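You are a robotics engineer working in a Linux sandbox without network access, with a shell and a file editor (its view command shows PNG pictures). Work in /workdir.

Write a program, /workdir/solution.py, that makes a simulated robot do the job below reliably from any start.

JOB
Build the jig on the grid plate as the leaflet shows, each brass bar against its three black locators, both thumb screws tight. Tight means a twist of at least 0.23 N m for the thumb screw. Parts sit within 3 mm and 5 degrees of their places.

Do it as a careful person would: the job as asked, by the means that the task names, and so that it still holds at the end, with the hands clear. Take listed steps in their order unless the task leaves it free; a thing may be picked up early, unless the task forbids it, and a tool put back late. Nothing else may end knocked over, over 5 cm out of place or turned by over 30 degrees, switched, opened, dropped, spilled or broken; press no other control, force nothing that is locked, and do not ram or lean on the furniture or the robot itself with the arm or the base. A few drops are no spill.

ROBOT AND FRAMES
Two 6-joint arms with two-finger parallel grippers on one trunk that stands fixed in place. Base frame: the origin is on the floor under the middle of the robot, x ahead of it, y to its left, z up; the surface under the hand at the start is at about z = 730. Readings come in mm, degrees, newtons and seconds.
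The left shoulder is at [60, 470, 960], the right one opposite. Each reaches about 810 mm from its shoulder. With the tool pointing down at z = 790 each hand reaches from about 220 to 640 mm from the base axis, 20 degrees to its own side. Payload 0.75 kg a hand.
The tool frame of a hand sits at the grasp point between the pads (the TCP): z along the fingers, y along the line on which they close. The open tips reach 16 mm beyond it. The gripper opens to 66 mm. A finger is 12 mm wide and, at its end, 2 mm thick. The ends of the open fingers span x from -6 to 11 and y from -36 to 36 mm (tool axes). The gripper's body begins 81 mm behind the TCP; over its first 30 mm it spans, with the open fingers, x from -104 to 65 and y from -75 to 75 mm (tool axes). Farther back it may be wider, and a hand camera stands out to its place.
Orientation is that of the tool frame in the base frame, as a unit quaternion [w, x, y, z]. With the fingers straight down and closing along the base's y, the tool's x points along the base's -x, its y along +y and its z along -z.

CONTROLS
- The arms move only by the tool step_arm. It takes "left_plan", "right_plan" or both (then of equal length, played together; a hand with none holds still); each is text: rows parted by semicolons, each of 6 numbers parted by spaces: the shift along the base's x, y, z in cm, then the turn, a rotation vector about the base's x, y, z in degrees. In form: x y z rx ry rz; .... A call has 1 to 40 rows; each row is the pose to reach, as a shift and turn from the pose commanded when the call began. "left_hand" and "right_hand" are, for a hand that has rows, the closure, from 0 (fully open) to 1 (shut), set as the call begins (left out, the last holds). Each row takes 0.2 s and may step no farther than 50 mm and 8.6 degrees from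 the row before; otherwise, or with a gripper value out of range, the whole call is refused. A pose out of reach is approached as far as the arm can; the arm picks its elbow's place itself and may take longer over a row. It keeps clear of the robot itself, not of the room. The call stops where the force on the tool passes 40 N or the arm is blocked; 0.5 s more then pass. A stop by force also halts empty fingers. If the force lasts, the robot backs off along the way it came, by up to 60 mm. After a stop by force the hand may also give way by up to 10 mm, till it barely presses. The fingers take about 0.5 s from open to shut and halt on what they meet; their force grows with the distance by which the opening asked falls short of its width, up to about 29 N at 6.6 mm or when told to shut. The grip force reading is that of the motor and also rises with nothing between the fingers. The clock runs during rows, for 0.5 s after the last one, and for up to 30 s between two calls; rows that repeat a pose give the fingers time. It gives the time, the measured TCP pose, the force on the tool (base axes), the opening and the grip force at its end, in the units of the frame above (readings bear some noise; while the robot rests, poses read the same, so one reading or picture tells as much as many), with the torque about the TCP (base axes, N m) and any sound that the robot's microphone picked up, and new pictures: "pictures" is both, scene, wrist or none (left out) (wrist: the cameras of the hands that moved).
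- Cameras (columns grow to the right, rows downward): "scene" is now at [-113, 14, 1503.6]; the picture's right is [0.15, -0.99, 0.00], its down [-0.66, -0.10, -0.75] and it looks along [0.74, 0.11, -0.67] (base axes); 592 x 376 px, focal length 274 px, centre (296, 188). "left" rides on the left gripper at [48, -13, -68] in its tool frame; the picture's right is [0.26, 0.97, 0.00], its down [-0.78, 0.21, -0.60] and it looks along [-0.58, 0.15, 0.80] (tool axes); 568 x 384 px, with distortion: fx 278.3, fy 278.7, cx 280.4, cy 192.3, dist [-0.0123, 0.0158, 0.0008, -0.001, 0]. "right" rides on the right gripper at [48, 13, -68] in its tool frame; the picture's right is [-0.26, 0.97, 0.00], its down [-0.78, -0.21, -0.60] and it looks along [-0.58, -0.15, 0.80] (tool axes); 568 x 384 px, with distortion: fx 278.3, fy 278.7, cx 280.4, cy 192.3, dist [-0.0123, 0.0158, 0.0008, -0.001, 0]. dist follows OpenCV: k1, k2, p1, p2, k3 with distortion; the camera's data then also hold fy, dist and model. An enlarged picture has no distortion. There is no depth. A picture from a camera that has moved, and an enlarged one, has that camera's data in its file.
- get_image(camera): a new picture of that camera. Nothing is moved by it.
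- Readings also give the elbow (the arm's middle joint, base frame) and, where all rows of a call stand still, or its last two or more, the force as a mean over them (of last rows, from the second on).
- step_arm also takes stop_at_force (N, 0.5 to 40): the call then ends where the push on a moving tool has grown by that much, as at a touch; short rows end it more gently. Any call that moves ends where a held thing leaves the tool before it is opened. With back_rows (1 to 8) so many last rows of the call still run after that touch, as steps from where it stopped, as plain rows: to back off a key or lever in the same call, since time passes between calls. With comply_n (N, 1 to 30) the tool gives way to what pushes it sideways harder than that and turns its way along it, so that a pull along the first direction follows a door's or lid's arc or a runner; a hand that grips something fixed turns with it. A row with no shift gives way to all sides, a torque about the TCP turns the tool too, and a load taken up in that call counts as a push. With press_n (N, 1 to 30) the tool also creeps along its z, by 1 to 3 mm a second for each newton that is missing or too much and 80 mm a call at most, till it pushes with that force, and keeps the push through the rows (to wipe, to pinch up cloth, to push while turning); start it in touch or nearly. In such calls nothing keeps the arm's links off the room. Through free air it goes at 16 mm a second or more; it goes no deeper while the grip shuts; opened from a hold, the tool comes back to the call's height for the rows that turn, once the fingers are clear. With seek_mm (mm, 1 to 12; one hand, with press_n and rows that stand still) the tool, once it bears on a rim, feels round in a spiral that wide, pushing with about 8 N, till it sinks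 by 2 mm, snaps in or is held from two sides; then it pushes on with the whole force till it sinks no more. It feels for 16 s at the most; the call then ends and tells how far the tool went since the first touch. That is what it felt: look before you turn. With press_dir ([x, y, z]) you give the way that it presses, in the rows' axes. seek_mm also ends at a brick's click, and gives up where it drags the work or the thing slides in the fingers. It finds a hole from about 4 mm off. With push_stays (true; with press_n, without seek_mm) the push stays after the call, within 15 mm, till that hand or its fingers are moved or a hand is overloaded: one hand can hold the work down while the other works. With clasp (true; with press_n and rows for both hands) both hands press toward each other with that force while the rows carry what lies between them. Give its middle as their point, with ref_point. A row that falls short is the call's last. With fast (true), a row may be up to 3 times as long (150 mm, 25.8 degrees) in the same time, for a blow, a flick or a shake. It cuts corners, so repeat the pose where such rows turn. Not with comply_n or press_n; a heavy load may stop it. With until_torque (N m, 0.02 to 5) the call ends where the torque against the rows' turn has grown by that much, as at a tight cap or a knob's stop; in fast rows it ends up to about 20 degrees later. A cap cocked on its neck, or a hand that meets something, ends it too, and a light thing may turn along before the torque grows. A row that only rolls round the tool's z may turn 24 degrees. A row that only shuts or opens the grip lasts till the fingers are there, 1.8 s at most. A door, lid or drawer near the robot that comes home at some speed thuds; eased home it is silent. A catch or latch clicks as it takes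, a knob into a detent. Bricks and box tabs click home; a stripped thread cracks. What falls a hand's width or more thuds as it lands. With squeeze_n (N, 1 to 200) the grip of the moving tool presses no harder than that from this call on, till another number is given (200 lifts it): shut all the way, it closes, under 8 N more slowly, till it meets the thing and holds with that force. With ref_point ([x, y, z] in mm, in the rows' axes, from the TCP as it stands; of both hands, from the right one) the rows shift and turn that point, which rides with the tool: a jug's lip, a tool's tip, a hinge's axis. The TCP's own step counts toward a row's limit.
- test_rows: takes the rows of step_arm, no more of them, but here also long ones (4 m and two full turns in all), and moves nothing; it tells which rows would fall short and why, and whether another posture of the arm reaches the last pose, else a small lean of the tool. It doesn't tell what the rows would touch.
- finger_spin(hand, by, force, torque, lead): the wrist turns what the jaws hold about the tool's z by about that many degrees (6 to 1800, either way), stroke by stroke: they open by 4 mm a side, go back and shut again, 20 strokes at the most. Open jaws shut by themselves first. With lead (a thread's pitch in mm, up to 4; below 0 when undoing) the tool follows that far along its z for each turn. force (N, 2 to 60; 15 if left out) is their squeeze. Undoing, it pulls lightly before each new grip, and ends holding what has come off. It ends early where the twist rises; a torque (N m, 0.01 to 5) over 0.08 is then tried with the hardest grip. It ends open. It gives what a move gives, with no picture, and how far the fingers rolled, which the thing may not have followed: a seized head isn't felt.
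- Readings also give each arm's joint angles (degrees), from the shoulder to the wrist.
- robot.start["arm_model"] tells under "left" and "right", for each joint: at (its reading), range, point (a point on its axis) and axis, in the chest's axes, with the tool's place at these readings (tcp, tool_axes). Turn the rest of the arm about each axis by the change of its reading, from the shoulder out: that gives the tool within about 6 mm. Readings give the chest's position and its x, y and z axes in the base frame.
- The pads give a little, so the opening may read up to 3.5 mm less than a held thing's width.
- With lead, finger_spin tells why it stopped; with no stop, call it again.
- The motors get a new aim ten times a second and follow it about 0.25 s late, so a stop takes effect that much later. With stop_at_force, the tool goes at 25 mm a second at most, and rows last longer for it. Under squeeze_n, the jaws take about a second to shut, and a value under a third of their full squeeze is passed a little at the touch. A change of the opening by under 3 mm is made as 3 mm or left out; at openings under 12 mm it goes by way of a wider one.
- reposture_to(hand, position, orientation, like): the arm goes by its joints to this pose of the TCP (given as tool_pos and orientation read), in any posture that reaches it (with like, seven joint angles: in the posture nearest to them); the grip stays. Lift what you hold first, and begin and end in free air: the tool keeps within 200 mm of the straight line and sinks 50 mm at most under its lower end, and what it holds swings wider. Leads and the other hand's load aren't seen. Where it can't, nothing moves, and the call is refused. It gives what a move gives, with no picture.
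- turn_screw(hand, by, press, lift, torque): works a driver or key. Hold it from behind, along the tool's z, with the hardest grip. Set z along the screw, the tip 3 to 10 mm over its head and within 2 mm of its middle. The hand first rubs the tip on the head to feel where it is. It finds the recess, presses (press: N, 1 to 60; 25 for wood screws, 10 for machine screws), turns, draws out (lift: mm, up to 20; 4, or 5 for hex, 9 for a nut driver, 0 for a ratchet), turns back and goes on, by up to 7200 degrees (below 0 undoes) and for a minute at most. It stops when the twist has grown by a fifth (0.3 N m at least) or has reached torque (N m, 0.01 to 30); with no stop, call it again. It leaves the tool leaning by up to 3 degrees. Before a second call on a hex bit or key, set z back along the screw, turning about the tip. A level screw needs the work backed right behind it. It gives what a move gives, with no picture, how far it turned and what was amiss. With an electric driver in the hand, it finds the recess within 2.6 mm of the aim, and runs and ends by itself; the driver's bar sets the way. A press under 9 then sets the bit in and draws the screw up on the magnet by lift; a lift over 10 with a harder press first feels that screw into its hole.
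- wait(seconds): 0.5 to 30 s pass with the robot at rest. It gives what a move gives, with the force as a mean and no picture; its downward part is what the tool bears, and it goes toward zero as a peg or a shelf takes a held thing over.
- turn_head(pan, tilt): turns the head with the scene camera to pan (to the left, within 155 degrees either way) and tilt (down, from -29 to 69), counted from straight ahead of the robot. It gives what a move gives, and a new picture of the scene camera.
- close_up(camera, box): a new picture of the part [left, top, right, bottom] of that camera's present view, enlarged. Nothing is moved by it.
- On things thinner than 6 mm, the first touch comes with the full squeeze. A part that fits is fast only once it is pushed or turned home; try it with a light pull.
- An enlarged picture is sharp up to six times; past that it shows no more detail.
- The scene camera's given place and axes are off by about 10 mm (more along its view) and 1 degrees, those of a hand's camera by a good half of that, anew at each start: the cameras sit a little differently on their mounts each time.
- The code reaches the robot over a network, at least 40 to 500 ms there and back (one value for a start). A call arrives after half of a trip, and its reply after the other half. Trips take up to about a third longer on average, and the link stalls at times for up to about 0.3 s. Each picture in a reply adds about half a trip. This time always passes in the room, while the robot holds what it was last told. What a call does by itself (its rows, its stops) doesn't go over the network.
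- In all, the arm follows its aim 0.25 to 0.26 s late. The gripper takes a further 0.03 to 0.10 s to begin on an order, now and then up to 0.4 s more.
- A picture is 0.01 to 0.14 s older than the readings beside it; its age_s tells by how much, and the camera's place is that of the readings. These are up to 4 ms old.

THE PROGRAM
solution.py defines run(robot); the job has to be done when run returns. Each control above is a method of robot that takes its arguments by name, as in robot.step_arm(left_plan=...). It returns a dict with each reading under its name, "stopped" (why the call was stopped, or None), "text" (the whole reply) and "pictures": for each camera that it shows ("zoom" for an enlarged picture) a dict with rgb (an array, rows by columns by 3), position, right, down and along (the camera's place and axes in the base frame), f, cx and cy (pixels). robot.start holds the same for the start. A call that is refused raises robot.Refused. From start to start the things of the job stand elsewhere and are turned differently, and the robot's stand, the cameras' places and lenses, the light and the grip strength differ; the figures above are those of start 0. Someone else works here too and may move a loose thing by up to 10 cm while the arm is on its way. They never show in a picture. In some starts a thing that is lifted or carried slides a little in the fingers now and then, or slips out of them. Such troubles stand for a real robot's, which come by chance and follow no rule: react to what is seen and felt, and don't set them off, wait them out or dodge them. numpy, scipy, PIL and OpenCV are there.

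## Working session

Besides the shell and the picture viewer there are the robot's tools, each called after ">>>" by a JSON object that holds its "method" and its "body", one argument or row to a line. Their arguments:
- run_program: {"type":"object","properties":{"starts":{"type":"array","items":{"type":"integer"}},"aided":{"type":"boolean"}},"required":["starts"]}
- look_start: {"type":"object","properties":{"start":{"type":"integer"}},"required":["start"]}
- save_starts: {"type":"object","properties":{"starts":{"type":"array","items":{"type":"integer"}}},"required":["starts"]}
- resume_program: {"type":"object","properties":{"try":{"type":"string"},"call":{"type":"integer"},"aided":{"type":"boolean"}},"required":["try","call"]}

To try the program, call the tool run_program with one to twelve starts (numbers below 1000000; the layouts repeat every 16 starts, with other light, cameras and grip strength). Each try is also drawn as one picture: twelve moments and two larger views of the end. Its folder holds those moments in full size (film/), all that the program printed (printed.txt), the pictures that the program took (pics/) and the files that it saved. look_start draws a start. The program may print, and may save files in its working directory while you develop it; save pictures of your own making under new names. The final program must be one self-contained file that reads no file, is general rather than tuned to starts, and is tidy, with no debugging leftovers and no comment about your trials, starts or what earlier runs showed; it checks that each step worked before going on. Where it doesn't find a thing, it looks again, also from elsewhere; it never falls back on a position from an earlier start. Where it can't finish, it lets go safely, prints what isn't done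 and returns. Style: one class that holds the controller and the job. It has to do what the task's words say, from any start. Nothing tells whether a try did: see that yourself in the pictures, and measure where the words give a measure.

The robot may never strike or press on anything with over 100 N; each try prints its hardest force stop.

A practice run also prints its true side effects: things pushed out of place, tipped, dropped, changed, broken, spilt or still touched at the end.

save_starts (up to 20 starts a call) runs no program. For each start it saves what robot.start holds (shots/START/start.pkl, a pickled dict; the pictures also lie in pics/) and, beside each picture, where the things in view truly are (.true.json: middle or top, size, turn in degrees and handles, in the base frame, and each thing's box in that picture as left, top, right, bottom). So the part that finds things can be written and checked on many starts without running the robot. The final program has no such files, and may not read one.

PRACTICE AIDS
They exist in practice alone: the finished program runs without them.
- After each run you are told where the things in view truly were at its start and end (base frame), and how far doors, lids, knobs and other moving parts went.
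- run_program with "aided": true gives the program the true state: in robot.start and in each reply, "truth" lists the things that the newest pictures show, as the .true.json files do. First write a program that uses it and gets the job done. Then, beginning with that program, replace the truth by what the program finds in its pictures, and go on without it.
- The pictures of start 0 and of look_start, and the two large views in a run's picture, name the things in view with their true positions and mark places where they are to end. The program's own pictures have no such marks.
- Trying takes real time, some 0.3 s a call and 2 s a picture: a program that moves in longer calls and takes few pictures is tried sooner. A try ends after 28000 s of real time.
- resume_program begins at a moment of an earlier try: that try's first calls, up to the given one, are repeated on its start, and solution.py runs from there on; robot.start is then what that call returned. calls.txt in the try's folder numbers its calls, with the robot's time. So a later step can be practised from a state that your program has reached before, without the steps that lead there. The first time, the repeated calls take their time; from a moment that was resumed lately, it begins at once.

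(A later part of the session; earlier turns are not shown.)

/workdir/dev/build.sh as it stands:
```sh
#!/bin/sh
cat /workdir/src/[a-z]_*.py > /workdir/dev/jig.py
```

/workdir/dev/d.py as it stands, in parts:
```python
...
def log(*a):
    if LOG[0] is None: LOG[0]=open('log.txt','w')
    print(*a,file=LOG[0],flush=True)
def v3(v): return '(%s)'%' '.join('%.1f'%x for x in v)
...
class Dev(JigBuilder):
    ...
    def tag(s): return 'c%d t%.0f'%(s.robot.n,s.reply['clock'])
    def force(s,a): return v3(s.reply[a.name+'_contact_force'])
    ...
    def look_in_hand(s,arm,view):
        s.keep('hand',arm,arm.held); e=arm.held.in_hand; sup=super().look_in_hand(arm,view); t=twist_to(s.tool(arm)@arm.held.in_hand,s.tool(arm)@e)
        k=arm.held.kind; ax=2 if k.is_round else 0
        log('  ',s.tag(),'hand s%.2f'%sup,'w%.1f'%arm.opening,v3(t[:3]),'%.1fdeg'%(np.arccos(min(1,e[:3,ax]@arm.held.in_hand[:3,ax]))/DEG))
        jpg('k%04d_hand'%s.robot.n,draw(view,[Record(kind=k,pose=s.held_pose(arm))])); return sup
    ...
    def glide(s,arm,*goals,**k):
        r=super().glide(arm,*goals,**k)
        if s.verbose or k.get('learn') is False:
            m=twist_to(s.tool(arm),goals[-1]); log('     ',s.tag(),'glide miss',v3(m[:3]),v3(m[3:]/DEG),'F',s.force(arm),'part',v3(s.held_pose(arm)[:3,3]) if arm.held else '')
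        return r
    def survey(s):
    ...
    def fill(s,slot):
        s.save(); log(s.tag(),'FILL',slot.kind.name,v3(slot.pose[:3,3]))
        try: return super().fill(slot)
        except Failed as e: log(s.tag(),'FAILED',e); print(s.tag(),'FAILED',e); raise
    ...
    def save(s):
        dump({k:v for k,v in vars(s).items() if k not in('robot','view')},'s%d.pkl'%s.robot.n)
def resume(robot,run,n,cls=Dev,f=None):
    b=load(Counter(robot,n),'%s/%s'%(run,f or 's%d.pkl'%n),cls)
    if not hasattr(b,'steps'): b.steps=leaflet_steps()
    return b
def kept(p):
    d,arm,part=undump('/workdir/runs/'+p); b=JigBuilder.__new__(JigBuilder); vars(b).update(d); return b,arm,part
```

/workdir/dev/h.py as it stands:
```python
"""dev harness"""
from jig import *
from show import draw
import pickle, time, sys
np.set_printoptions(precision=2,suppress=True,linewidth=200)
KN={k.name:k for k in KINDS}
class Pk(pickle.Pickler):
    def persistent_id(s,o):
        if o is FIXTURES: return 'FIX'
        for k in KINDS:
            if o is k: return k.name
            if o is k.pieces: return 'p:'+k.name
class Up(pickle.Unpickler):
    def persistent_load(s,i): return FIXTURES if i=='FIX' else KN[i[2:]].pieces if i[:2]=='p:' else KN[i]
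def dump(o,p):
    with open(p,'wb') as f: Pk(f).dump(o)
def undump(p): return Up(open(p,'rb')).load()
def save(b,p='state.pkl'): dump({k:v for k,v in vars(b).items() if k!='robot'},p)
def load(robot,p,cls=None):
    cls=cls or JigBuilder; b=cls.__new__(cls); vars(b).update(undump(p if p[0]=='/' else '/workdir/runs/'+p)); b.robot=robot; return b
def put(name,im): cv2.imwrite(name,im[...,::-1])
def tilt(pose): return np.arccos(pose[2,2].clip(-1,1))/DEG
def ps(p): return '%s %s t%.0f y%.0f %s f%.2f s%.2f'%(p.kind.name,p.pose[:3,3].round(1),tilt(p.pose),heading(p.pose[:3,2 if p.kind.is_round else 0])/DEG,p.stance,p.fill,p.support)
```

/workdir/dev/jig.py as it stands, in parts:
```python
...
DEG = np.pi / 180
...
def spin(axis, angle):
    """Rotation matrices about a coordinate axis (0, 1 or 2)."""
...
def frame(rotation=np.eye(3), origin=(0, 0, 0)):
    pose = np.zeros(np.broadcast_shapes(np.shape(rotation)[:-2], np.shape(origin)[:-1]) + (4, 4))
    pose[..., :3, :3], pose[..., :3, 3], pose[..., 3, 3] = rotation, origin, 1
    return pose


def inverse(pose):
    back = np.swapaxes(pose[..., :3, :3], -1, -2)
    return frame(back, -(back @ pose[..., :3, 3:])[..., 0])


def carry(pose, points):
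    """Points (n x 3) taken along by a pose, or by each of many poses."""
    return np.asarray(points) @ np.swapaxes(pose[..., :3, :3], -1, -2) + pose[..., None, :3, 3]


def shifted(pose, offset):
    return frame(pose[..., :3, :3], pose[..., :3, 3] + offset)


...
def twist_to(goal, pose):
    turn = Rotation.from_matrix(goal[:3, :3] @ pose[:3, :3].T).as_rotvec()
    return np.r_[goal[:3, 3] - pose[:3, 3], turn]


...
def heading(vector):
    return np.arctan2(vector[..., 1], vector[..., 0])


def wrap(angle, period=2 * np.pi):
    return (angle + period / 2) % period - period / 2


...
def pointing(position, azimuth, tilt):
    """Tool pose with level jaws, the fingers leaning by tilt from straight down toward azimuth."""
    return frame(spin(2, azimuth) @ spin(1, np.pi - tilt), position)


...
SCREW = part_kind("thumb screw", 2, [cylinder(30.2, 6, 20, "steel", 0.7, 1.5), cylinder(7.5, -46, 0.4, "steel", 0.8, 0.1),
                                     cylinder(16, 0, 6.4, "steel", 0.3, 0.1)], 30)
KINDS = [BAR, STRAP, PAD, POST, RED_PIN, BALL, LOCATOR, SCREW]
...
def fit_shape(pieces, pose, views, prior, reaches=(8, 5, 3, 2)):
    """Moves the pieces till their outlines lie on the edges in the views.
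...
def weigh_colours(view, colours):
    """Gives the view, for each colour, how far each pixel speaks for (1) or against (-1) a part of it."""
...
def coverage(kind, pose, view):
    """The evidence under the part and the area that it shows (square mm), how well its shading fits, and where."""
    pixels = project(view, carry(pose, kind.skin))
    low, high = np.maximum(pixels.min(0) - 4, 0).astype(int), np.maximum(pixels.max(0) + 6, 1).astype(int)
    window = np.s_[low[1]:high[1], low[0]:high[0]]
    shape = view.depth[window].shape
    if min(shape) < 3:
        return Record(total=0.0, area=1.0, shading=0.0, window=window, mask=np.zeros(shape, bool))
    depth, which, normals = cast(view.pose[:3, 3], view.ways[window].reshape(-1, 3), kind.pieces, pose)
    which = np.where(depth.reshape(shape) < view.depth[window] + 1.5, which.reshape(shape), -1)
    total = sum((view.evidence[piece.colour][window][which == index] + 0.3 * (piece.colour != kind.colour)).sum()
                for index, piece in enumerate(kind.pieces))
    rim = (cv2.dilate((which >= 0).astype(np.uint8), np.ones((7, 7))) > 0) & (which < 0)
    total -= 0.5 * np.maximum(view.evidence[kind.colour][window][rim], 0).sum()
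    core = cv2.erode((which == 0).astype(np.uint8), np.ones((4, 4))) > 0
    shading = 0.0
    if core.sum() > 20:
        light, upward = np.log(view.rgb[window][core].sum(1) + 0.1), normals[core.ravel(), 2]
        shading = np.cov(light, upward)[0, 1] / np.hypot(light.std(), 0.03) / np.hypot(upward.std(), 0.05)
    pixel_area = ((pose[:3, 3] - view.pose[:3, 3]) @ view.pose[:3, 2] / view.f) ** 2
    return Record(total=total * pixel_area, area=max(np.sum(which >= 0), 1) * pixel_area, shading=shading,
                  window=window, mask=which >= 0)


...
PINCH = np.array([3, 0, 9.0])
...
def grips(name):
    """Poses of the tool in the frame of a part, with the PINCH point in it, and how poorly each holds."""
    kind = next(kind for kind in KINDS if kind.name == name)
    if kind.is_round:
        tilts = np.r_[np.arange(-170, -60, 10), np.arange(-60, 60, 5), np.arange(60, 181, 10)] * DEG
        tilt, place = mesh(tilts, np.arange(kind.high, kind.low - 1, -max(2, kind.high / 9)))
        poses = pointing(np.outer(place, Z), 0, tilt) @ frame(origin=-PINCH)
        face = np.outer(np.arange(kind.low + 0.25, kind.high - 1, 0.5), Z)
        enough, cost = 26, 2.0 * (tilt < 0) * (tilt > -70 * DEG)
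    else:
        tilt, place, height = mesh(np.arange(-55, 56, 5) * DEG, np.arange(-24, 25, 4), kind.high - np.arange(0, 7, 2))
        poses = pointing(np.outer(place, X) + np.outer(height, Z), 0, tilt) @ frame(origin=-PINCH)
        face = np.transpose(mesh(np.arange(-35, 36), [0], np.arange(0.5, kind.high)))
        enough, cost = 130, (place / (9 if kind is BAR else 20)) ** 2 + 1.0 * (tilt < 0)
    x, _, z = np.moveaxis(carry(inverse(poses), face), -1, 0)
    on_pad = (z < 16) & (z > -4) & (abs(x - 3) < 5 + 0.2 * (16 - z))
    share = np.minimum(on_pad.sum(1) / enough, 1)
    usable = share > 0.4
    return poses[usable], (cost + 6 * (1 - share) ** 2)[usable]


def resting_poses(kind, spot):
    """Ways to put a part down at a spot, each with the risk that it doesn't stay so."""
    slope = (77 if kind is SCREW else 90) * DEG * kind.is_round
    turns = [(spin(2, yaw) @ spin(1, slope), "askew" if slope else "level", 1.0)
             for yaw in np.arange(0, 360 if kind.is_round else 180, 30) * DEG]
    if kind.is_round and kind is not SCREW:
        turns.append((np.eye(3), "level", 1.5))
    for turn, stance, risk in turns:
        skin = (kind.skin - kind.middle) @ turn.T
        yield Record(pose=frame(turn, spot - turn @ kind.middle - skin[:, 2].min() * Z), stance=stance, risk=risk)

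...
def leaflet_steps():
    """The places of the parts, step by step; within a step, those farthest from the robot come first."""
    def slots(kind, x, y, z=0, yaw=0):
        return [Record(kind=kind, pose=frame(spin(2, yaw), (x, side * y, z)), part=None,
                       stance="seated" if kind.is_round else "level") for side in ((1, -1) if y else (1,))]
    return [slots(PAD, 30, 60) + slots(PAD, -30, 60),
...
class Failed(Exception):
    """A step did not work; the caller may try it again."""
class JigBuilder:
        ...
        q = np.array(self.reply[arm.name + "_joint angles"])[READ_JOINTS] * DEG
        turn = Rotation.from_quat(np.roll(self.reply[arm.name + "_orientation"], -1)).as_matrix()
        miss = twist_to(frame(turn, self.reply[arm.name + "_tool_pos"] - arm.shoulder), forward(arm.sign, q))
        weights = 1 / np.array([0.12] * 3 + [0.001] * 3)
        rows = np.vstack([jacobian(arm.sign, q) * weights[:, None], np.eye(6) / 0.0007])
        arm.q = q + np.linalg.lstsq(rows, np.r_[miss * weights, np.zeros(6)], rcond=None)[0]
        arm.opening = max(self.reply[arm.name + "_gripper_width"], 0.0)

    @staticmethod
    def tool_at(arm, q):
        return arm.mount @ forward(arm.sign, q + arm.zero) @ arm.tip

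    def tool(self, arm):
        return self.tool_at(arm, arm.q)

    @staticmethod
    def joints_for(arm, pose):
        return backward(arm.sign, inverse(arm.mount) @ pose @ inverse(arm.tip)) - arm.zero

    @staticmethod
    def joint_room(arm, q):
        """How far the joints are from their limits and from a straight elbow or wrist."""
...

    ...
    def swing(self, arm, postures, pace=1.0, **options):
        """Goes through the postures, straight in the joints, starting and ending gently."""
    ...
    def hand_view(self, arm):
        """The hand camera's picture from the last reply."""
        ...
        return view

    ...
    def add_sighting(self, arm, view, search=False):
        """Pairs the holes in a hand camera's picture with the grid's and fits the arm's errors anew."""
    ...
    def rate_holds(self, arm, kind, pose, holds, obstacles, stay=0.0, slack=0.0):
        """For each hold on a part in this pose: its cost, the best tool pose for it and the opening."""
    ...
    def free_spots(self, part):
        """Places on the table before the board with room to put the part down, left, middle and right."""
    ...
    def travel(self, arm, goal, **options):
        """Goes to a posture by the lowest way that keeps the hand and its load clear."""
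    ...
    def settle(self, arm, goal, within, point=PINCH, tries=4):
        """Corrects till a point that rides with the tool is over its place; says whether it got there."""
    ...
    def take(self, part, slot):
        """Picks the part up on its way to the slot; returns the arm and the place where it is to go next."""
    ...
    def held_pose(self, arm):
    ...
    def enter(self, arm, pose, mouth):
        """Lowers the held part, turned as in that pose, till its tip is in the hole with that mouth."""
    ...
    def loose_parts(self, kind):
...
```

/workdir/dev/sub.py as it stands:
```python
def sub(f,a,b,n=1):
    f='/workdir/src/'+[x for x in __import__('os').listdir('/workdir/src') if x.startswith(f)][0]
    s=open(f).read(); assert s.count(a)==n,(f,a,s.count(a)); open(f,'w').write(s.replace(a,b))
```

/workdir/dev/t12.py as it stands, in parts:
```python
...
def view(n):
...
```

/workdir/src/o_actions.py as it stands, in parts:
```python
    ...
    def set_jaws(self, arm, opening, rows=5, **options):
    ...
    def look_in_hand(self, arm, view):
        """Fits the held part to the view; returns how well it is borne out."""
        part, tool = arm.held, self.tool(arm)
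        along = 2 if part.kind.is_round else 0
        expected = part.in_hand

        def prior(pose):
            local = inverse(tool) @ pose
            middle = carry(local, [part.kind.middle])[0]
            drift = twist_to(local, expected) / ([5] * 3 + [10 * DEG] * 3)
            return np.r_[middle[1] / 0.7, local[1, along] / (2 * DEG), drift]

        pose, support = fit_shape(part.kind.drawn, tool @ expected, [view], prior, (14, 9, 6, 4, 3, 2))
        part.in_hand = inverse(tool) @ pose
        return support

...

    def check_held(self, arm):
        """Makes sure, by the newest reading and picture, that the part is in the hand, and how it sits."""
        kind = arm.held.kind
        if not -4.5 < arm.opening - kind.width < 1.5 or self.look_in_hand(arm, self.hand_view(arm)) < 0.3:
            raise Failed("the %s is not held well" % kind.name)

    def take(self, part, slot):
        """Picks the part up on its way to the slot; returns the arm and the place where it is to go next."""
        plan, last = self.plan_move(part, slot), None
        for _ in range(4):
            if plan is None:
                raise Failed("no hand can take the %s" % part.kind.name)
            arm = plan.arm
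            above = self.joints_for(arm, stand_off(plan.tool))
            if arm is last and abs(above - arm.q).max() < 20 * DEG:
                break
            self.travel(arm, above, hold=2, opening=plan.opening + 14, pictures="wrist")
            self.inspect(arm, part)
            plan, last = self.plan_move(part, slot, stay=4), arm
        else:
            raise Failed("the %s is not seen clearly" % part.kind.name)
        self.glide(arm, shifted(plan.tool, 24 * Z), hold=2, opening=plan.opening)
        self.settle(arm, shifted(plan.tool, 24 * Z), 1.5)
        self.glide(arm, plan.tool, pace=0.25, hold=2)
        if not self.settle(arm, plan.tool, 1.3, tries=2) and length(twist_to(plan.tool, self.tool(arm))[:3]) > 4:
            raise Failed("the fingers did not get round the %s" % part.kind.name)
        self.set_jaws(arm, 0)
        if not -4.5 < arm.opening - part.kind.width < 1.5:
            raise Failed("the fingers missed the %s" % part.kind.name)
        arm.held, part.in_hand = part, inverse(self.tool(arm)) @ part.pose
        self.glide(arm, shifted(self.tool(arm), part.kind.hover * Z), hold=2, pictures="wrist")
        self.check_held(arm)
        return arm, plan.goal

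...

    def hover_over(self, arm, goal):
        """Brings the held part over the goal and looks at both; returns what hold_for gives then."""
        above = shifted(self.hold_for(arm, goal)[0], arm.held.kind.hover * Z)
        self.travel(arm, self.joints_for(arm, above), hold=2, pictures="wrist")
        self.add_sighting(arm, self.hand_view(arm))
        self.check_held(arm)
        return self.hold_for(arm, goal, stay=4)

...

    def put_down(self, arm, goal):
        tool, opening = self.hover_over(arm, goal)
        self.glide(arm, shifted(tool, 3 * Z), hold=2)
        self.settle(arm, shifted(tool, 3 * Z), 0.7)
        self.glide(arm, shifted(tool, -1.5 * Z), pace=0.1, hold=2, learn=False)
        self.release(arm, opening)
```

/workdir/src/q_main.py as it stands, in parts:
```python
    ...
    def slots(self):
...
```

View /workdir/pics/a.png

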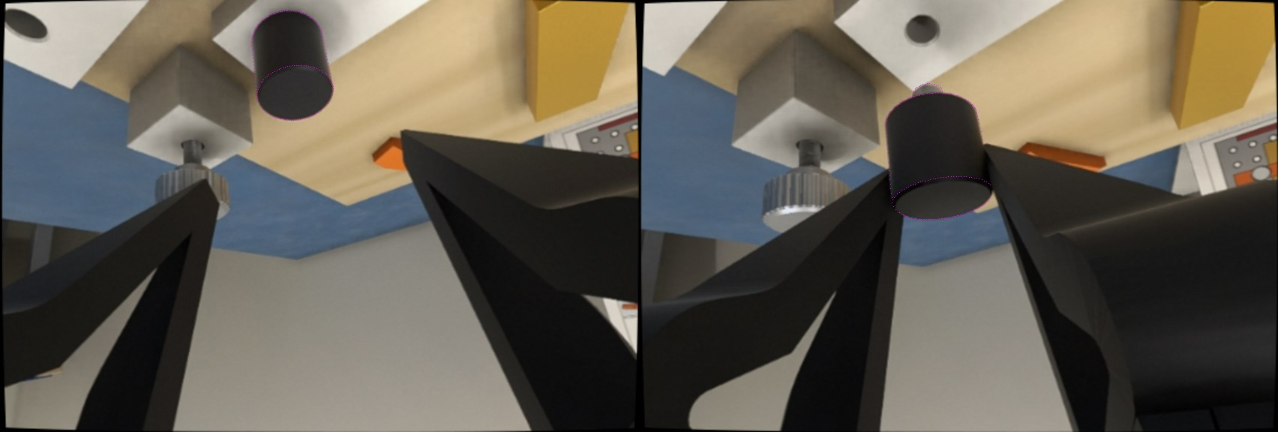

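View /workdir/pics/b.png

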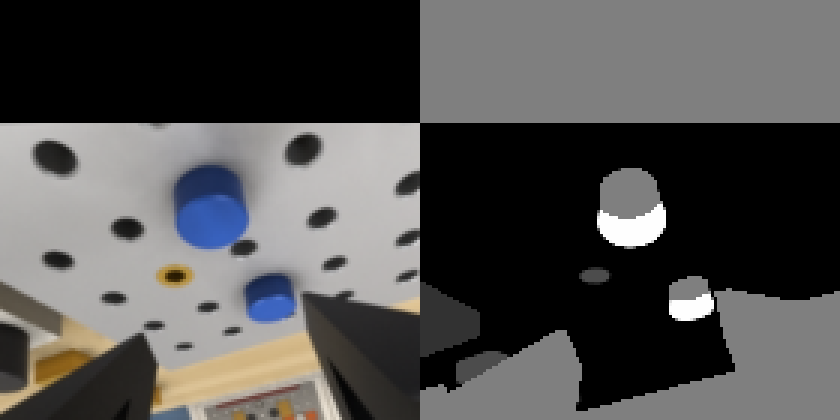

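```bash
cd /workdir/dev; python - <<'E'
from sub import sub
sub('d','''    return Record(total=total * pixel_area, area=max(np.sum(which >= 0), 1) * pixel_area, shading=shading,
                  window=window, mask=which >= 0)''','''    telling = max(np.sum((which >= 0) & (view.evidence[kind.colour][window] != 0)), 0.4 * np.sum(which >= 0), 1)
    return Record(total=total * pixel_area, area=telling * pixel_area, shading=shading, window=window, mask=which >= 0)''')
sub('e',"enough, cost = 26, 2.0 * (tilt < 0) * (tilt > -70 * DEG)","enough, cost = 26, 2.0 * (tilt < 0) * (tilt > -70 * DEG) + ((place - kind.middle[2]) / 20) ** 2")
sub('f',"part=None,\n","part=None, failures=0,\n")
sub('o','''        pose, support = fit_shape(part.kind.drawn, tool @ expected, [view], prior, (14, 9, 6, 4, 3, 2))
        part.in_hand = inverse(tool) @ pose
        return support''','''        best = (0.0, tool @ expected)
        for pivot in np.array([0, 15, -15, 35, -35, 60, -60, 85, -85]) * DEG:
            start = tool @ frame(spin(1, pivot), PINCH) @ frame(origin=-PINCH) @ expected
            pose, support = fit_shape(part.kind.drawn, start, [view], prior, (14, 9, 6, 4, 3, 2))
            best = max(best, (support * (1 - 0.15 * abs(pivot)), pose), key=lambda pair: pair[0])
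            if best[0] > 0.55:
                break
        part.in_hand = inverse(tool) @ best[1]
        return best[0]''')
sub('o',"drift = twist_to(local, expected) / ([5] * 3 + [10 * DEG] * 3)","drift = twist_to(pose, start) / ([5] * 3 + [10 * DEG] * 3)")
sub('o','''        kind = arm.held.kind
        if not -4.5 < arm.opening - kind.width < 1.5 or self.look_in_hand(arm, self.hand_view(arm)) < 0.3:
            raise Failed("the %s is not held well" % kind.name)''','''        if not self.grips_as(arm, arm.held) or self.look_in_hand(arm, self.hand_view(arm)) < 0.3:
            raise Failed("the %s is not held well" % arm.held.kind.name)''')
sub('o','''    def check_held(self, arm):''','''    @staticmethod
    def grips_as(arm, part):
        return -4.5 < arm.opening - part.kind.width < 1.5

    def check_held(self, arm):''')
sub('o',"if not -4.5 < arm.opening - part.kind.width < 1.5:\n            raise Failed(\"the fingers missed","if not self.grips_as(arm, part):\n            raise Failed(\"the fingers missed")
sub('o','''    def hover_over(self, arm, goal):''','''    def hover_over(self, arm, goal, look=True):''')
sub('o','''        self.add_sighting(arm, self.hand_view(arm))
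        self.check_held(arm)
        return self.hold_for''','''        if look:
            self.add_sighting(arm, self.hand_view(arm))
            self.check_held(arm)
        return self.hold_for''')
sub('o','''    def put_down(self, arm, goal):
        tool, opening = self.hover_over(arm, goal)''','''    def put_down(self, arm, goal, look=True):
        tool, opening = self.hover_over(arm, goal, look)''')
open('/workdir/src/o_actions.py','a').write('''
    def set_aside(self, arm):
        """Puts the held part down on the table, as steadily as the hold allows."""
        part, places = arm.held, []
        for spot in self.free_spots(part):
            places += resting_poses(part.kind, spot)
            for tilt in (0, 25):
                turn = (pointing(spot, heading(spot - arm.mount[:3, 3]), tilt * DEG) @ part.in_hand)[:3, :3]
                places.append(Record(pose=touching(part.kind, turn, spot + 4 * Z), risk=12))
        holds, obstacles = inverse(part.in_hand)[None], self.obstacles(part)
        self.put_down(arm, min(places, key=lambda place: place.risk + self.rate_holds(
            arm, part.kind, place.pose, holds, obstacles, 1, 2.5).cost[0]), look=False)

    def clear(self, arm):
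        """Gets the hand away from the work and empty, whatever it was doing."""
        if arm.held and arm.opening < 4:
            arm.held = None
        if not arm.held and arm.opening > 4:
            self.set_jaws(arm, min(arm.opening + 8, 66), rows=3)
        rise = (arm.held.kind.hover if arm.held else 45) * (self.tool(arm)[2, 3] < 90)
        if rise:
            self.glide(arm, shifted(self.tool(arm), rise * Z), hold=1)
        if arm.held:
            self.set_aside(arm)
''')
sub('e','''        skin = (kind.skin - kind.middle) @ turn.T
        yield Record(pose=frame(turn, spot - turn @ kind.middle - skin[:, 2].min() * Z), stance=stance, risk=risk)''','''        yield Record(pose=touching(kind, turn, spot), stance=stance, risk=risk)''')
sub('e','''def resting_poses(''','''def touching(kind, turn, spot):
    """The pose of a part, so turned, with its middle over the spot and its lowest point level with it."""
    return frame(turn, spot - turn @ kind.middle - ((kind.skin - kind.middle) @ turn[2]).min() * Z)


def resting_poses(''')
open('/workdir/src/q_main.py','a').write('''
    def recover(self):
        """Empties both hands and takes them out of the way."""
        for arm in self.arms:
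            for attempt in range(4):
                try:
                    if arm.held or abs(arm.q - self.PARK).max() > 8 * DEG:
                        self.clear(arm)
                        self.travel(arm, self.PARK)
                    break
                except Failed as trouble:
                    print("while clearing the hand:", trouble)

    def build(self):
        """Fills the slots in the leaflet's order; after a mishap it looks at everything anew."""
        fresh = False
        while True:
            empty = [(number, slot.failures // 2, index, slot) for number, step in enumerate(self.steps)
                     for index, slot in enumerate(step) if not slot.part]
            if not empty:
                return
            slot = min(empty)[-1]
            if slot.failures >= 8:
                raise Failed("gave up on a %s" % slot.kind.name)
            try:
                if not fresh:
                    self.survey()
                self.fill(slot)
                fresh = True
            except Failed as trouble:
                print(trouble)
                slot.failures, fresh = slot.failures + 1, False
                self.recover()
''')
E
sh build.sh; cat > ../solution.py <<'E'
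import sys; sys.path.insert(0,'/workdir/dev')
from d import *
def run(robot):
    b=resume(robot,'019_start5',85)
    b.steps=[[s for s in step if s.pose[1,3]<0 and s.kind is not SCREW] for step in b.steps]
    for s in b.slots(): s.failures=6
    b.reply=robot.start
    try:
        b.recover(); b.build()
    except Failed: pass
    b.save()
E
```

```text
(no output)
```

>>> {"method": "resume_program", "body": {
  "try": "019_start5",
  "call": 85,
  "aided": true
}}

```text
start 5: the program crashed; ended at 232 s after 8 calls; force stops 0; side effects: grid locator is still touched; picture: runs/020_start5/film.png
truly, at the start (base frame, mm): rest pad middle [459.0, 170.0, 756.0], turned -90.0 degrees; rest pad middle [384.0, 54.0, 742.0], turned 177.0 degrees; locator middle [521.0, 170.0, 763.0], turned -90.0 degrees; locator middle [489.0, 230.0, 763.0], turned 127.0 degrees; locator middle [521.0, 290.0, 763.0], turned -90.0 degrees; heel post middle [394.0, 284.0, 750.0], turned 91.0 degrees; brass bar middle [624.0, 190.0, 750.0], turned -90.0 degrees; strap clamp middle [656.0, 299.0, 748.0], turned -108.0 degrees; rest pad middle [388.0, -373.0, 742.0], turned -60.0 degrees; rest pad middle [479.0, -428.0, 742.0], turned -86.0 degrees; locator middle [521.0, -210.0, 763.0], turned -90.0 degrees; locator middle [403.0, -249.0, 749.0], turned -106.0 degrees; locator middle [521.0, -330.0, 763.0], turned -90.0 degrees; heel post middle [375.0, -184.0, 750.0], turned 169.0 degrees; brass bar middle [624.0, -230.0, 750.0], turned -90.0 degrees; strap clamp middle [681.0, -320.0, 748.0], turned 31.0 degrees
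truly, at the end (base frame, mm): rest pad middle [459.0, 170.0, 756.0], turned -90.0 degrees; rest pad middle [384.0, 54.0, 742.0], turned 177.0 degrees; locator middle [521.0, 170.0, 763.0], turned -90.0 degrees; locator middle [489.0, 230.0, 763.0], turned 127.0 degrees; locator middle [521.0, 290.0, 763.0], turned -90.0 degrees; heel post middle [394.0, 284.0, 750.0], turned 91.0 degrees; brass bar middle [624.0, 190.0, 750.0], turned -90.0 degrees; strap clamp middle [656.0, 299.0, 748.0], turned -108.0 degrees; rest pad middle [490.0, -80.0, 762.0], turned 158.0 degrees; locator middle [521.0, -210.0, 763.0], turned -90.0 degrees; locator middle [403.0, -249.0, 749.0], turned -106.0 degrees; locator middle [238.0, -532.0, 1011.0], turned -66.0 degrees; heel post middle [375.0, -184.0, 750.0], turned 169.0 degrees; brass bar middle [624.0, -230.0, 750.0], turned -90.0 degrees; strap clamp middle [681.0, -320.0, 748.0], turned 31.0 degrees; datum ball middle [387.0, 211.0, 754.0], turned 23.0 degrees
Traceback (most recent call last):
  File "solution.py", line 9, in run
    b.recover(); b.build()
                 ~~~~~~~^^
  File "/workdir/dev/jig.py", line 1411, in build
    self.survey()
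    ~~~~~~~~~~~^^
  File "/workdir/dev/d.py", line 42, in survey
    try: super().survey()
         ~~~~~~~~~~~~~~^^
  File "/workdir/dev/jig.py", line 1362, in survey
    self.parts += find_parts(view, [entry for entry in wanted if entry[1]], self.parts, view.blockers)
                  ~~~~~~~~~~^^^^^^^^^^^^^^^^^^^^^^^^^^^^^^^^^^^^^^^^^^^^^^^^^^^^^^^^^^^^^^^^^^^^^^^^^^
  File "/workdir/dev/jig.py", line 730, in find_parts
    take_out(part, view)
    ~~~~~~~~^^^^^^^^^^^^
  File "/workdir/dev/jig.py", line 718, in take_out
    seen = coverage(part.kind, part.pose, view)
  File "/workdir/dev/jig.py", line 676, in coverage
    total = sum((view.evidence[piece.colour][window][which == index] + 0.3 * (piece.colour != kind.colour)).sum()
  File "/workdir/dev/jig.py", line 676, in <genexpr>
    total = sum((view.evidence[piece.colour][window][which == index] + 0.3 * (piece.colour != kind.colour)).sum()
                 ~~~~~~~~~~~~~^^^^^^^^^^^^^^
KeyError: 'blue'
```

```bash
cd /workdir/dev; python - <<'E'
from sub import sub
sub('d',"weigh_colours(view, {piece.colour for kind, _ in wanted for piece in kind.pieces})","weigh_colours(view, {kind.colour for kind in KINDS})")
E
sh build.sh; cat > ../solution.py <<'E'
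import sys; sys.path.insert(0,'/workdir/dev')
from d import *
def run(robot):
    b=resume(robot,'019_start5',79)
    b.steps=[[s for s in step if s.pose[1,3]<0 and s.kind is not SCREW] for step in b.steps]
    for s in b.slots(): s.failures=6
    try:
        b.build()
    except Failed: pass
    b.save()
E
```

```text
(no output)
```

>>> {"method": "resume_program", "body": {
  "try": "019_start5",
  "call": 79,
  "aided": true
}}

```text
start 5: the program ran to its end; ended at 499 s after 122 calls; force stops 0; side effects: none; picture: runs/021_start5/film.png
truly, at the start (base frame, mm): rest pad middle [459.0, 170.0, 756.0], turned -90.0 degrees; rest pad middle [384.0, 54.0, 742.0], turned 177.0 degrees; locator middle [521.0, 170.0, 763.0], turned -90.0 degrees; locator middle [489.0, 230.0, 763.0], turned 127.0 degrees; locator middle [521.0, 290.0, 763.0], turned -90.0 degrees; heel post middle [394.0, 284.0, 750.0], turned 91.0 degrees; brass bar middle [624.0, 190.0, 750.0], turned -90.0 degrees; strap clamp middle [656.0, 299.0, 748.0], turned -108.0 degrees; rest pad middle [388.0, -373.0, 742.0], turned -60.0 degrees; rest pad middle [479.0, -428.0, 742.0], turned -86.0 degrees; locator middle [521.0, -210.0, 763.0], turned -90.0 degrees; locator middle [403.0, -249.0, 749.0], turned -106.0 degrees; locator middle [521.0, -330.0, 763.0], turned -90.0 degrees; heel post middle [375.0, -184.0, 750.0], turned 169.0 degrees; brass bar middle [624.0, -230.0, 750.0], turned -90.0 degrees; strap clamp middle [681.0, -320.0, 748.0], turned 31.0 degrees
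truly, at the end (base frame, mm): rest pad middle [459.0, 170.0, 756.0], turned -90.0 degrees; rest pad middle [384.0, 54.0, 742.0], turned 177.0 degrees; locator middle [550.0, -50.0, 769.0], turned -170.0 degrees; locator middle [490.0, -50.0, 769.0], turned -10.0 degrees; locator middle [521.0, 290.0, 763.0], turned -90.0 degrees; heel post middle [520.0, -140.0, 770.0], turned 153.0 degrees; brass bar middle [516.0, -79.0, 782.0], turned 90.0 degrees; strap clamp middle [656.0, 299.0, 748.0], turned -108.0 degrees; locator middle [580.0, -80.0, 769.0], turned -138.0 degrees; locator middle [403.0, -249.0, 749.0], turned -106.0 degrees; locator middle [521.0, -330.0, 763.0], turned -90.0 degrees; heel post middle [375.0, -184.0, 750.0], turned 169.0 degrees; brass bar middle [624.0, -230.0, 750.0], turned -90.0 degrees; strap clamp middle [681.0, -320.0, 748.0], turned 31.0 degrees; datum ball middle [387.0, 211.0, 754.0], turned 23.0 degrees; setting post middle [374.0, -111.0, 756.0], turned 150.0 degrees
c193 t492 FAILED no hand can take the strap
no hand can take the strap
c201 t498 FAILED no hand can take the strap
no hand can take the strap
```

```bash
cd /workdir; grep -v '^      [a-z][a-z]' runs/021_start5/log.txt | cut -c1-130 | awk '/FILL brass/{f=1} f||/FILL|plan|look/' | head -70
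```

```text
c86 t212 FILL locator (60.0 -60.0 0.0)
   plan right c0.0 tilt35 az66 op46 direct 0.6s
   c87 t220 look locator [   2.4 -189.8   -5.3] t0 y110 seated f0.86 s0.79 d (0.4 0.4 -0.1) 0.4s
   plan right c0.4 tilt35 az69 op46 direct 0.6s
   c103 t249 look locator [ 61.7 -59.4   0.6] t0 y77 seated f0.83 s0.89 d (0.4 0.3 -1.0) 0.4s
c103 t249 FILL locator (30.0 -30.0 0.0)
   plan left c0.6 tilt50 az14 op46 direct 0.7s
   c105 t259 look locator [  2.2 189.9  -5.4] t0 y4 seated f0.81 s0.90 d (0.2 -0.4 -0.2) 0.4s
   plan left c1.1 tilt50 az18 op46 direct 0.8s
   c118 t286 look locator [ 30.3 -30.4   0.5] t0 y-36 seated f0.90 s0.80 d (0.1 -0.3 0.1) 0.4s
c118 t286 FILL locator (-30.0 -30.0 0.0)
   plan left c0.1 tilt45 az59 op46 direct 1.2s
   c119 t294 look locator [-28.9 250.8  -5.6] t0 y88 level f0.85 s0.78 d (0.3 0.3 0.5) 0.4s
   plan left c0.3 tilt45 az61 op46 direct 1.1s
   c134 t325 look locator [-29.6 -30.9   0.4] t0 y-72 seated f0.86 s0.86 d (0.2 -0.3 -0.5) 0.4s
c134 t325 FILL heel post (0.0 -120.0 0.0)
   plan left c4.5 tilt10 az42 op38 via (-185.0 0.0 -20.0)level 8.4s
   c135 t339 look heel post [-123.9  304.6  -19.9] t0 y27 level f0.88 s0.81 d (0.7 0.3 0.2) 0.4s
   plan left c4.9 tilt10 az46 op38 via (-185.0 0.0 -20.0)level 8.6s
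   c145 t370 look heel post [-183.9   -1.1  -20.3] t0 y125 level f0.83 s0.64 d (0.1 -0.4 -0.4) 0.4s
   plan right c0.0 tilt10 az122 op38 direct 1.5s
   c147 t382 look heel post [-183.9   -1.8  -20.3] t0 y-129 level f0.86 s0.68 d (0.0 -0.7 -0.0) 0.4s
   plan right c0.3 tilt10 az118 op38 direct 1.5s
   c163 t415 look heel post [   0.4 -120.2    0.5] t0 y-144 seated f0.63 s0.70 d (0.1 -0.3 -0.6) 0.4s
c163 t415 FILL brass bar (-4.0 -60.0 12.0)
   plan left c4.3 tilt40 az0 op50 via (-185.0 0.0 -32.0)level 3.2s
   c165 t427 look brass bar [107.  209.5 -20. ] t0 y0 level f0.95 s0.95 d (0.7 -0.9 0.1) 0.3s
   plan left c4.8 tilt40 az0 op50 via (-185.0 0.0 -32.0)level 3.4s
   c169 t439 hand s0.66 w31.5 (0.1 0.9 -1.0) 0.9deg
   c170 t445 hand s0.69 w31.5 (-0.8 0.9 1.1) 1.5deg
      c176 t453 glide miss (-0.7 0.3 1.3) (0.2 0.1 -0.1) F (-8.6 9.3 1.8) part (-185.7 0.4 -32.2)
   c178 t457 look brass bar [-186.6   -1.5  -33.8] t0 y60 level f0.59 s0.94 d (-0.9 -1.9 -1.6) 0.3s
   plan right c0.4 tilt15 az61 op50 direct 0.3s
   c180 t468 look brass bar [-184.5    1.6  -33.6] t0 y60 level f0.90 s0.95 d (2.1 3.1 0.2) 0.3s
   plan right c0.6 tilt15 az60 op50 direct 0.3s
   c184 t476 hand s0.94 w31.5 (0.6 0.2 0.4) 0.6deg
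   c185 t479 hand s0.89 w31.5 (0.6 0.1 -0.1) 0.5deg
      c191 t489 glide miss (-2.0 -4.1 1.1) (-0.8 0.6 -0.1) F (-22.5 -21.0 2.5) part (-1.3 -59.4 12.1)
   c193 t492 look brass bar [ -2.2 -59.6  11.7] t1 y-0 level f0.91 s0.78 d (-1.0 -0.2 -0.4) 0.4s
c193 t492 FILL strap (0.0 -90.0 28.0)
   plan None 0.1s
c193 t492 FAILED no hand can take the strap
c201 t498 survey 1.0s 8
c201 t498 FILL strap (0.0 -90.0 28.0)
   plan None 0.1s
c201 t498 FAILED no hand can take the strap
```

```bash
cd /workdir/dev; cat > ../solution.py <<'E'
import sys; sys.path.insert(0,'/workdir/dev')
from d import *
def truth(b,name='screw'):
    return [(t.get('middle'),t.get('turn')) + tuple((k,v) for k,v in t.items() if k not in ('middle','turn','name','size','box','handles')) for t in b.reply.get('truth',[]) if name in str(t.get('name',t))] if isinstance(b.reply.get('truth'),list) else str(b.reply.get('truth'))[:600]
def run(robot):
    b=resume(robot,'021_start5',201)
    old=b.slots(); b.steps=leaflet_steps()
    for s in b.slots():
        for o in old:
            if np.allclose(o.pose,s.pose): s.part=o.part
    b.survey()
    strap=b.steps[4][1]; slot=b.steps[5][1]
    b.fill(strap); b.save()
    part=min(b.loose_parts(SCREW),key=lambda p:p.pose[1,3])
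    arm,goal=b.take(part,slot); assert goal is slot
    tool,opening=b.hover_over(arm,slot); b.save(); b.verbose=True
    pose=tool@part.in_hand
    b.enter(arm,pose,carry(strap.part.pose,[[0,0,12]])[0])
    b.glide(arm,shifted(tool,9*Z),pace=.25,hold=2,pictures='wrist'); b.check_held(arm); log(truth(b))
    b.settle(arm,shifted(tool,9*Z),.7)
    b.glide(arm,shifted(tool,0*Z),pace=.2,hold=2,learn=False,pictures='wrist'); b.check_held(arm); log(truth(b)); log(b.reply['text'])
    b.T=tool; b.save()
E
```

```text
(no output)
```

>>> {"method": "resume_program", "body": {
  "try": "021_start5",
  "call": 201,
  "aided": true
}}

```text
start 5: the program ran to its end; ended at 571 s after 38 calls; force stops 0; side effects: grid screw is still touched; picture: runs/022_start5/film.png
truly, at the start (base frame, mm): rest pad middle [459.0, 170.0, 756.0], turned -90.0 degrees; rest pad middle [384.0, 54.0, 742.0], turned 177.0 degrees; locator middle [521.0, 170.0, 763.0], turned -90.0 degrees; locator middle [489.0, 230.0, 763.0], turned 127.0 degrees; locator middle [521.0, 290.0, 763.0], turned -90.0 degrees; heel post middle [394.0, 284.0, 750.0], turned 91.0 degrees; brass bar middle [624.0, 190.0, 750.0], turned -90.0 degrees; strap clamp middle [656.0, 299.0, 748.0], turned -108.0 degrees; rest pad middle [388.0, -373.0, 742.0], turned -60.0 degrees; rest pad middle [479.0, -428.0, 742.0], turned -86.0 degrees; locator middle [521.0, -210.0, 763.0], turned -90.0 degrees; locator middle [403.0, -249.0, 749.0], turned -106.0 degrees; locator middle [521.0, -330.0, 763.0], turned -90.0 degrees; heel post middle [375.0, -184.0, 750.0], turned 169.0 degrees; brass bar middle [624.0, -230.0, 750.0], turned -90.0 degrees; strap clamp middle [681.0, -320.0, 748.0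], turned 31.0 degrees
truly, at the end (base frame, mm): rest pad middle [459.0, 170.0, 756.0], turned -90.0 degrees; rest pad middle [384.0, 54.0, 742.0], turned 177.0 degrees; locator middle [550.0, -49.0, 769.0], turned -170.0 degrees; locator middle [490.0, -50.0, 769.0], turned -10.0 degrees; locator middle [521.0, 290.0, 763.0], turned -90.0 degrees; heel post middle [520.0, -140.0, 770.0], turned 153.0 degrees; brass bar middle [516.0, -79.0, 782.0], turned 90.0 degrees; strap clamp middle [656.0, 299.0, 748.0], turned -108.0 degrees; locator middle [403.0, -249.0, 749.0], turned -106.0 degrees; locator middle [521.0, -330.0, 763.0], turned -90.0 degrees; heel post middle [375.0, -184.0, 750.0], turned 169.0 degrees; brass bar middle [624.0, -230.0, 750.0], turned -90.0 degrees; strap clamp middle [519.0, -110.0, 796.0], turned 90.0 degrees; datum ball middle [387.0, 211.0, 754.0], turned 23.0 degrees; setting post middle [374.0, -111.0, 756.0], turned 150.0 degrees; thumb screw middle [378.0, 358.0, 745.0], turned 20.0 degrees
```

```bash
cd /workdir; grep -v '^      [a-z][a-z]' runs/022_start5/log.txt | cut -c1-700; ls runs/022_start5; python - <<'E'
import cv2,numpy as np,glob
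F=sorted(glob.glob('/workdir/runs/022_start5/k*.jpg'))[-6:]
a=[cv2.resize(cv2.imread(f),None,fx=.6,fy=.6)[::-1,::-1] for f in F]
cv2.imwrite('/workdir/pics/a.png',np.vstack([np.hstack(a[:3]),np.hstack(a[3:])])); print(F)
E
```

```text
c207 t498 survey 7.1s 20
c207 t498 FILL strap (0.0 -90.0 28.0)
   plan right c1.2 tilt35 az31 op42 direct 0.2s
   c208 t512 look strap [ 167.  -298.7  -20.1] t0 y31 level f0.98 s0.67 d (3.2 2.0 0.1) 0.4s
   plan right c1.5 tilt35 az30 op42 direct 0.2s
   c214 t522 hand s0.69 w23.7 (-1.2 -1.7 1.4) 1.5deg
   c215 t526 hand s0.67 w23.7 (-0.1 -0.3 -0.0) 0.2deg
      c221 t534 glide miss (0.1 0.7 1.2) (0.4 -0.1 -0.0) F (2.3 1.4 3.2) part (0.1 -89.2 27.7)
   c223 t538 look strap [ -0.1 -90.1  28.2] t0 y89 level f0.86 s0.64 d (-0.2 -1.0 0.5) 0.5s
   plan right c0.0 tilt10 az-17 op48 direct 0.8s
   c224 t544 look thumb screw [   2.5 -371.3   26. ] t0 y-42 seated f0.83 s0.60 d (1.1 -1.0 -0.5) 0.7s
   plan right c0.4 tilt10 az-19 op48 direct 0.7s
   c228 t553 hand s0.67 w28.8 (-0.1 -0.2 0.1) 0.9deg
   c229 t556 hand s0.66 w28.5 (-0.1 -0.0 -0.0) 0.4deg
      c230 t558 glide miss (1.1 -0.1 -3.2) (0.1 0.2 -0.1) F (4.0 4.5 2.5) part (0.3 -90.6 86.0)
      c235 t564 glide miss (1.1 -0.3 3.3) (-0.0 -0.0 -0.1) F (1.2 0.8 3.0) part (0.4 -90.9 82.5)
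      c236 t567 glide miss (0.0 -0.7 2.0) (-0.1 -0.0 -0.1) F (4.7 2.0 1.9) part (0.0 -90.7 51.0)
   c236 t567 hand s0.45 w28.5 (10.3 0.3 3.0) 49.4deg
[(None, None, ('centre', [378.0, 358.0, 745.0]), ('yaw', 20.0), ('tilt', 90), ('foot_top_z', [730.0, 760.0])), (None, None, ('centre', [520.0, -110.0, 800.0]), ('yaw', -75.0), ('tilt', 0), ('foot_top_z', [767.0, 834.0]))]
      c239 t571 glide miss (0.6 -0.3 4.5) (0.2 -0.0 -0.2) F (7.4 8.1 9.8) part (10.9 -89.9 47.5)
   c239 t571 hand s0.49 w28.5 (0.1 -0.3 -0.3) 0.8deg
[(None, None, ('centre', [378.0, 358.0, 745.0]), ('yaw', 20.0), ('tilt', 90), ('foot_top_z', [730.0, 760.0])), (None, None, ('centre', [520.0, -110.0, 794.0]), ('yaw', -75.0), ('tilt', 0), ('foot_top_z', [761.0, 827.0]))]
clock: 571.0
left_tool_pos: [249.3, 559.5, 1054.9]
left_orientation: [0.002, -0.007, 1.0, 0.004]
left_contact_force: [1.8, 0.1, -0.7]
left_mean force: [0.08, 0.31, 0.02]
left_ft_torque: [0.0, 0.01, 0.0]
left_gripper_width: 50.4
left_gripper_force: 0.0
left_joint angles: [-25.0, -28.7, 0.0, 118.1, -0.3, 90.2, -24.3]
left_elbow: [-23.0, 431.0, 1252.1]
right_tool_pos: [521.5, -110.8, 829.0]
right_orientation: [0.073, 0.018, 0.997, -0.001]
right_contact_force: [7.4, 8.1, 9.8]
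right_mean force: [4.89, 4.52, 9.07]
right_ft_torque: [-0.31, 0.32, 0.1]
right_gripper_width: 28.5
right_gripper_force: 32.8
right_joint angles: [39.8, 51.5, 0.0, 52.7, -5.9, 69.6, 43.6]
right_elbow: [269.1, -295.9, 1099.8]
right joints allow a turn about the tool's z of: [130.0, -220.0]
chest position: [-0.3, 0.0, 960.0]
chest axes: [[1.0, 0.0, 0.0003], [0.0, 1.0, 0.0], [-0.0003, 0.0, 1.0]]
head pan, tilt: [0.0, 48.1]
calls.txt
film
film.png
k0207_survey.jpg
k0208_look.jpg
k0208_look.pkl
k0214_hand.jpg
k0214_hand.pkl
k0215_hand.jpg
k0215_hand.pkl
k0223_look.jpg
k0223_look.pkl
k0224_look.jpg
k0224_look.pkl
k0228_hand.jpg
k0228_hand.pkl
k0229_hand.jpg
k0229_hand.pkl
k0236_hand.jpg
k0236_hand.pkl
k0239_hand.jpg
k0239_hand.pkl
log.txt
pics
printed.txt
s207.pkl
s223.pkl
s229.pkl
s239.pkl
solution.py
['/workdir/runs/022_start5/k0223_look.jpg', '/workdir/runs/022_start5/k0224_look.jpg', '/workdir/runs/022_start5/k0228_hand.jpg', '/workdir/runs/022_start5/k0229_hand.jpg', '/workdir/runs/022_start5/k0236_hand.jpg', '/workdir/runs/022_start5/k0239_hand.jpg']
```

View /workdir/pics/a.png

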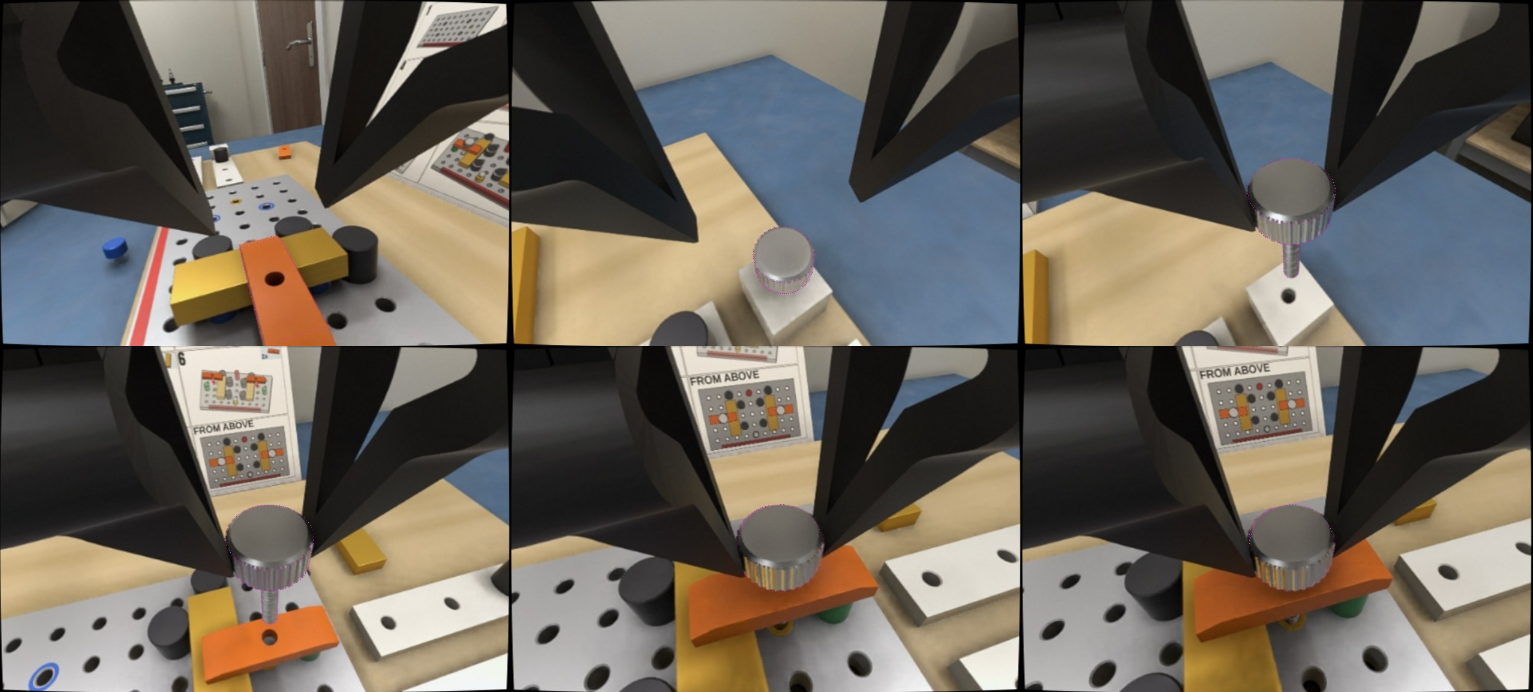

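```bash
cd /workdir/dev; cat > ../solution.py <<'E'
import sys; sys.path.insert(0,'/workdir/dev')
from d import *
def truth(b,name='screw'):
    return [(t['centre'][:2],t['yaw'],t['tilt'],t['foot_top_z'][1]) for t in b.reply.get('truth',[]) if name in t['name'] and abs(t['centre'][0]-520)<20 and abs(t['centre'][1]+110)<20]
def run(robot):
    b=resume(robot,'022_start5',239); arm=b.arms[1]
    arm.held.in_hand=load(None,'022_start5/s229.pkl').arms[1].held.in_hand
    log('held',b.held_pose(arm)[:3,3],tilt(b.held_pose(arm)))
    axis=np.array([0,-90,0.])
    def about(tool,a): return frame(spin(2,a),axis)@frame(origin=-axis)@tool
    def arc(tool,a0,a1): return b.joints_for(arm,np.array([about(tool,a) for a in np.linspace(a0,a1,12)]))
    def rep(t,goal):
        m=twist_to(b.tool(arm),goal); log(b.tag(),t,'miss',v3(m[:3]),v3(m[3:]/DEG),'F',b.force(arm),'T',b.reply['right_ft_torque'],truth(b),truth(b,'strap'),b.reply['stopped'] or '',[l for l in b.reply['text'].split('\n') if 'ound' in l])
    T=b.T
    ang=np.arange(-180,181,5)*DEG
    for t in (10,20,30):
        room=b.joint_room(arm,b.joints_for(arm,pointing([0,-90,56],heading(axis-arm.mount[:3,3])+ang,t*DEG)@frame(origin=-PINCH)))
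        log(t,(ang[room>5*DEG]/DEG).round()[[0,-1]])
    out=heading(axis-arm.mount[:3,3]); now=wrap(heading(T[:3,2])-out); log('now',now/DEG)
    T=shifted(T,2*Z)
    b.swing(arm,[arc(T,0,-70*DEG-now)],hold=2,learn=False,pictures='wrist'); rep('first',about(T,-70*DEG-now))
    z=45+13
    for k in range(16):
        G=pointing([0,-90,z],out,20*DEG)@frame(origin=-PINCH)
        b.set_jaws(arm,46,rows=2)
        b.swing(arm,[arc(G,-70*DEG,70*DEG)],hold=2); b.settle(arm,about(G,70*DEG),1.2,tries=2)
        b.set_jaws(arm,0,rows=4); w=arm.opening
        G2=shifted(G,-3*Z)
        ok=b.swing(arm,[arc(G2,70*DEG,-70*DEG)],hold=2,learn=False,pictures='wrist',until_torque=.3); rep('stroke %d w%.1f'%(k,w),about(G2,-70*DEG))
        if not ok: break
        z=truth(b)[0][3]-762-7
        b.save()
    b.save()
E
```

```text
(no output)
```

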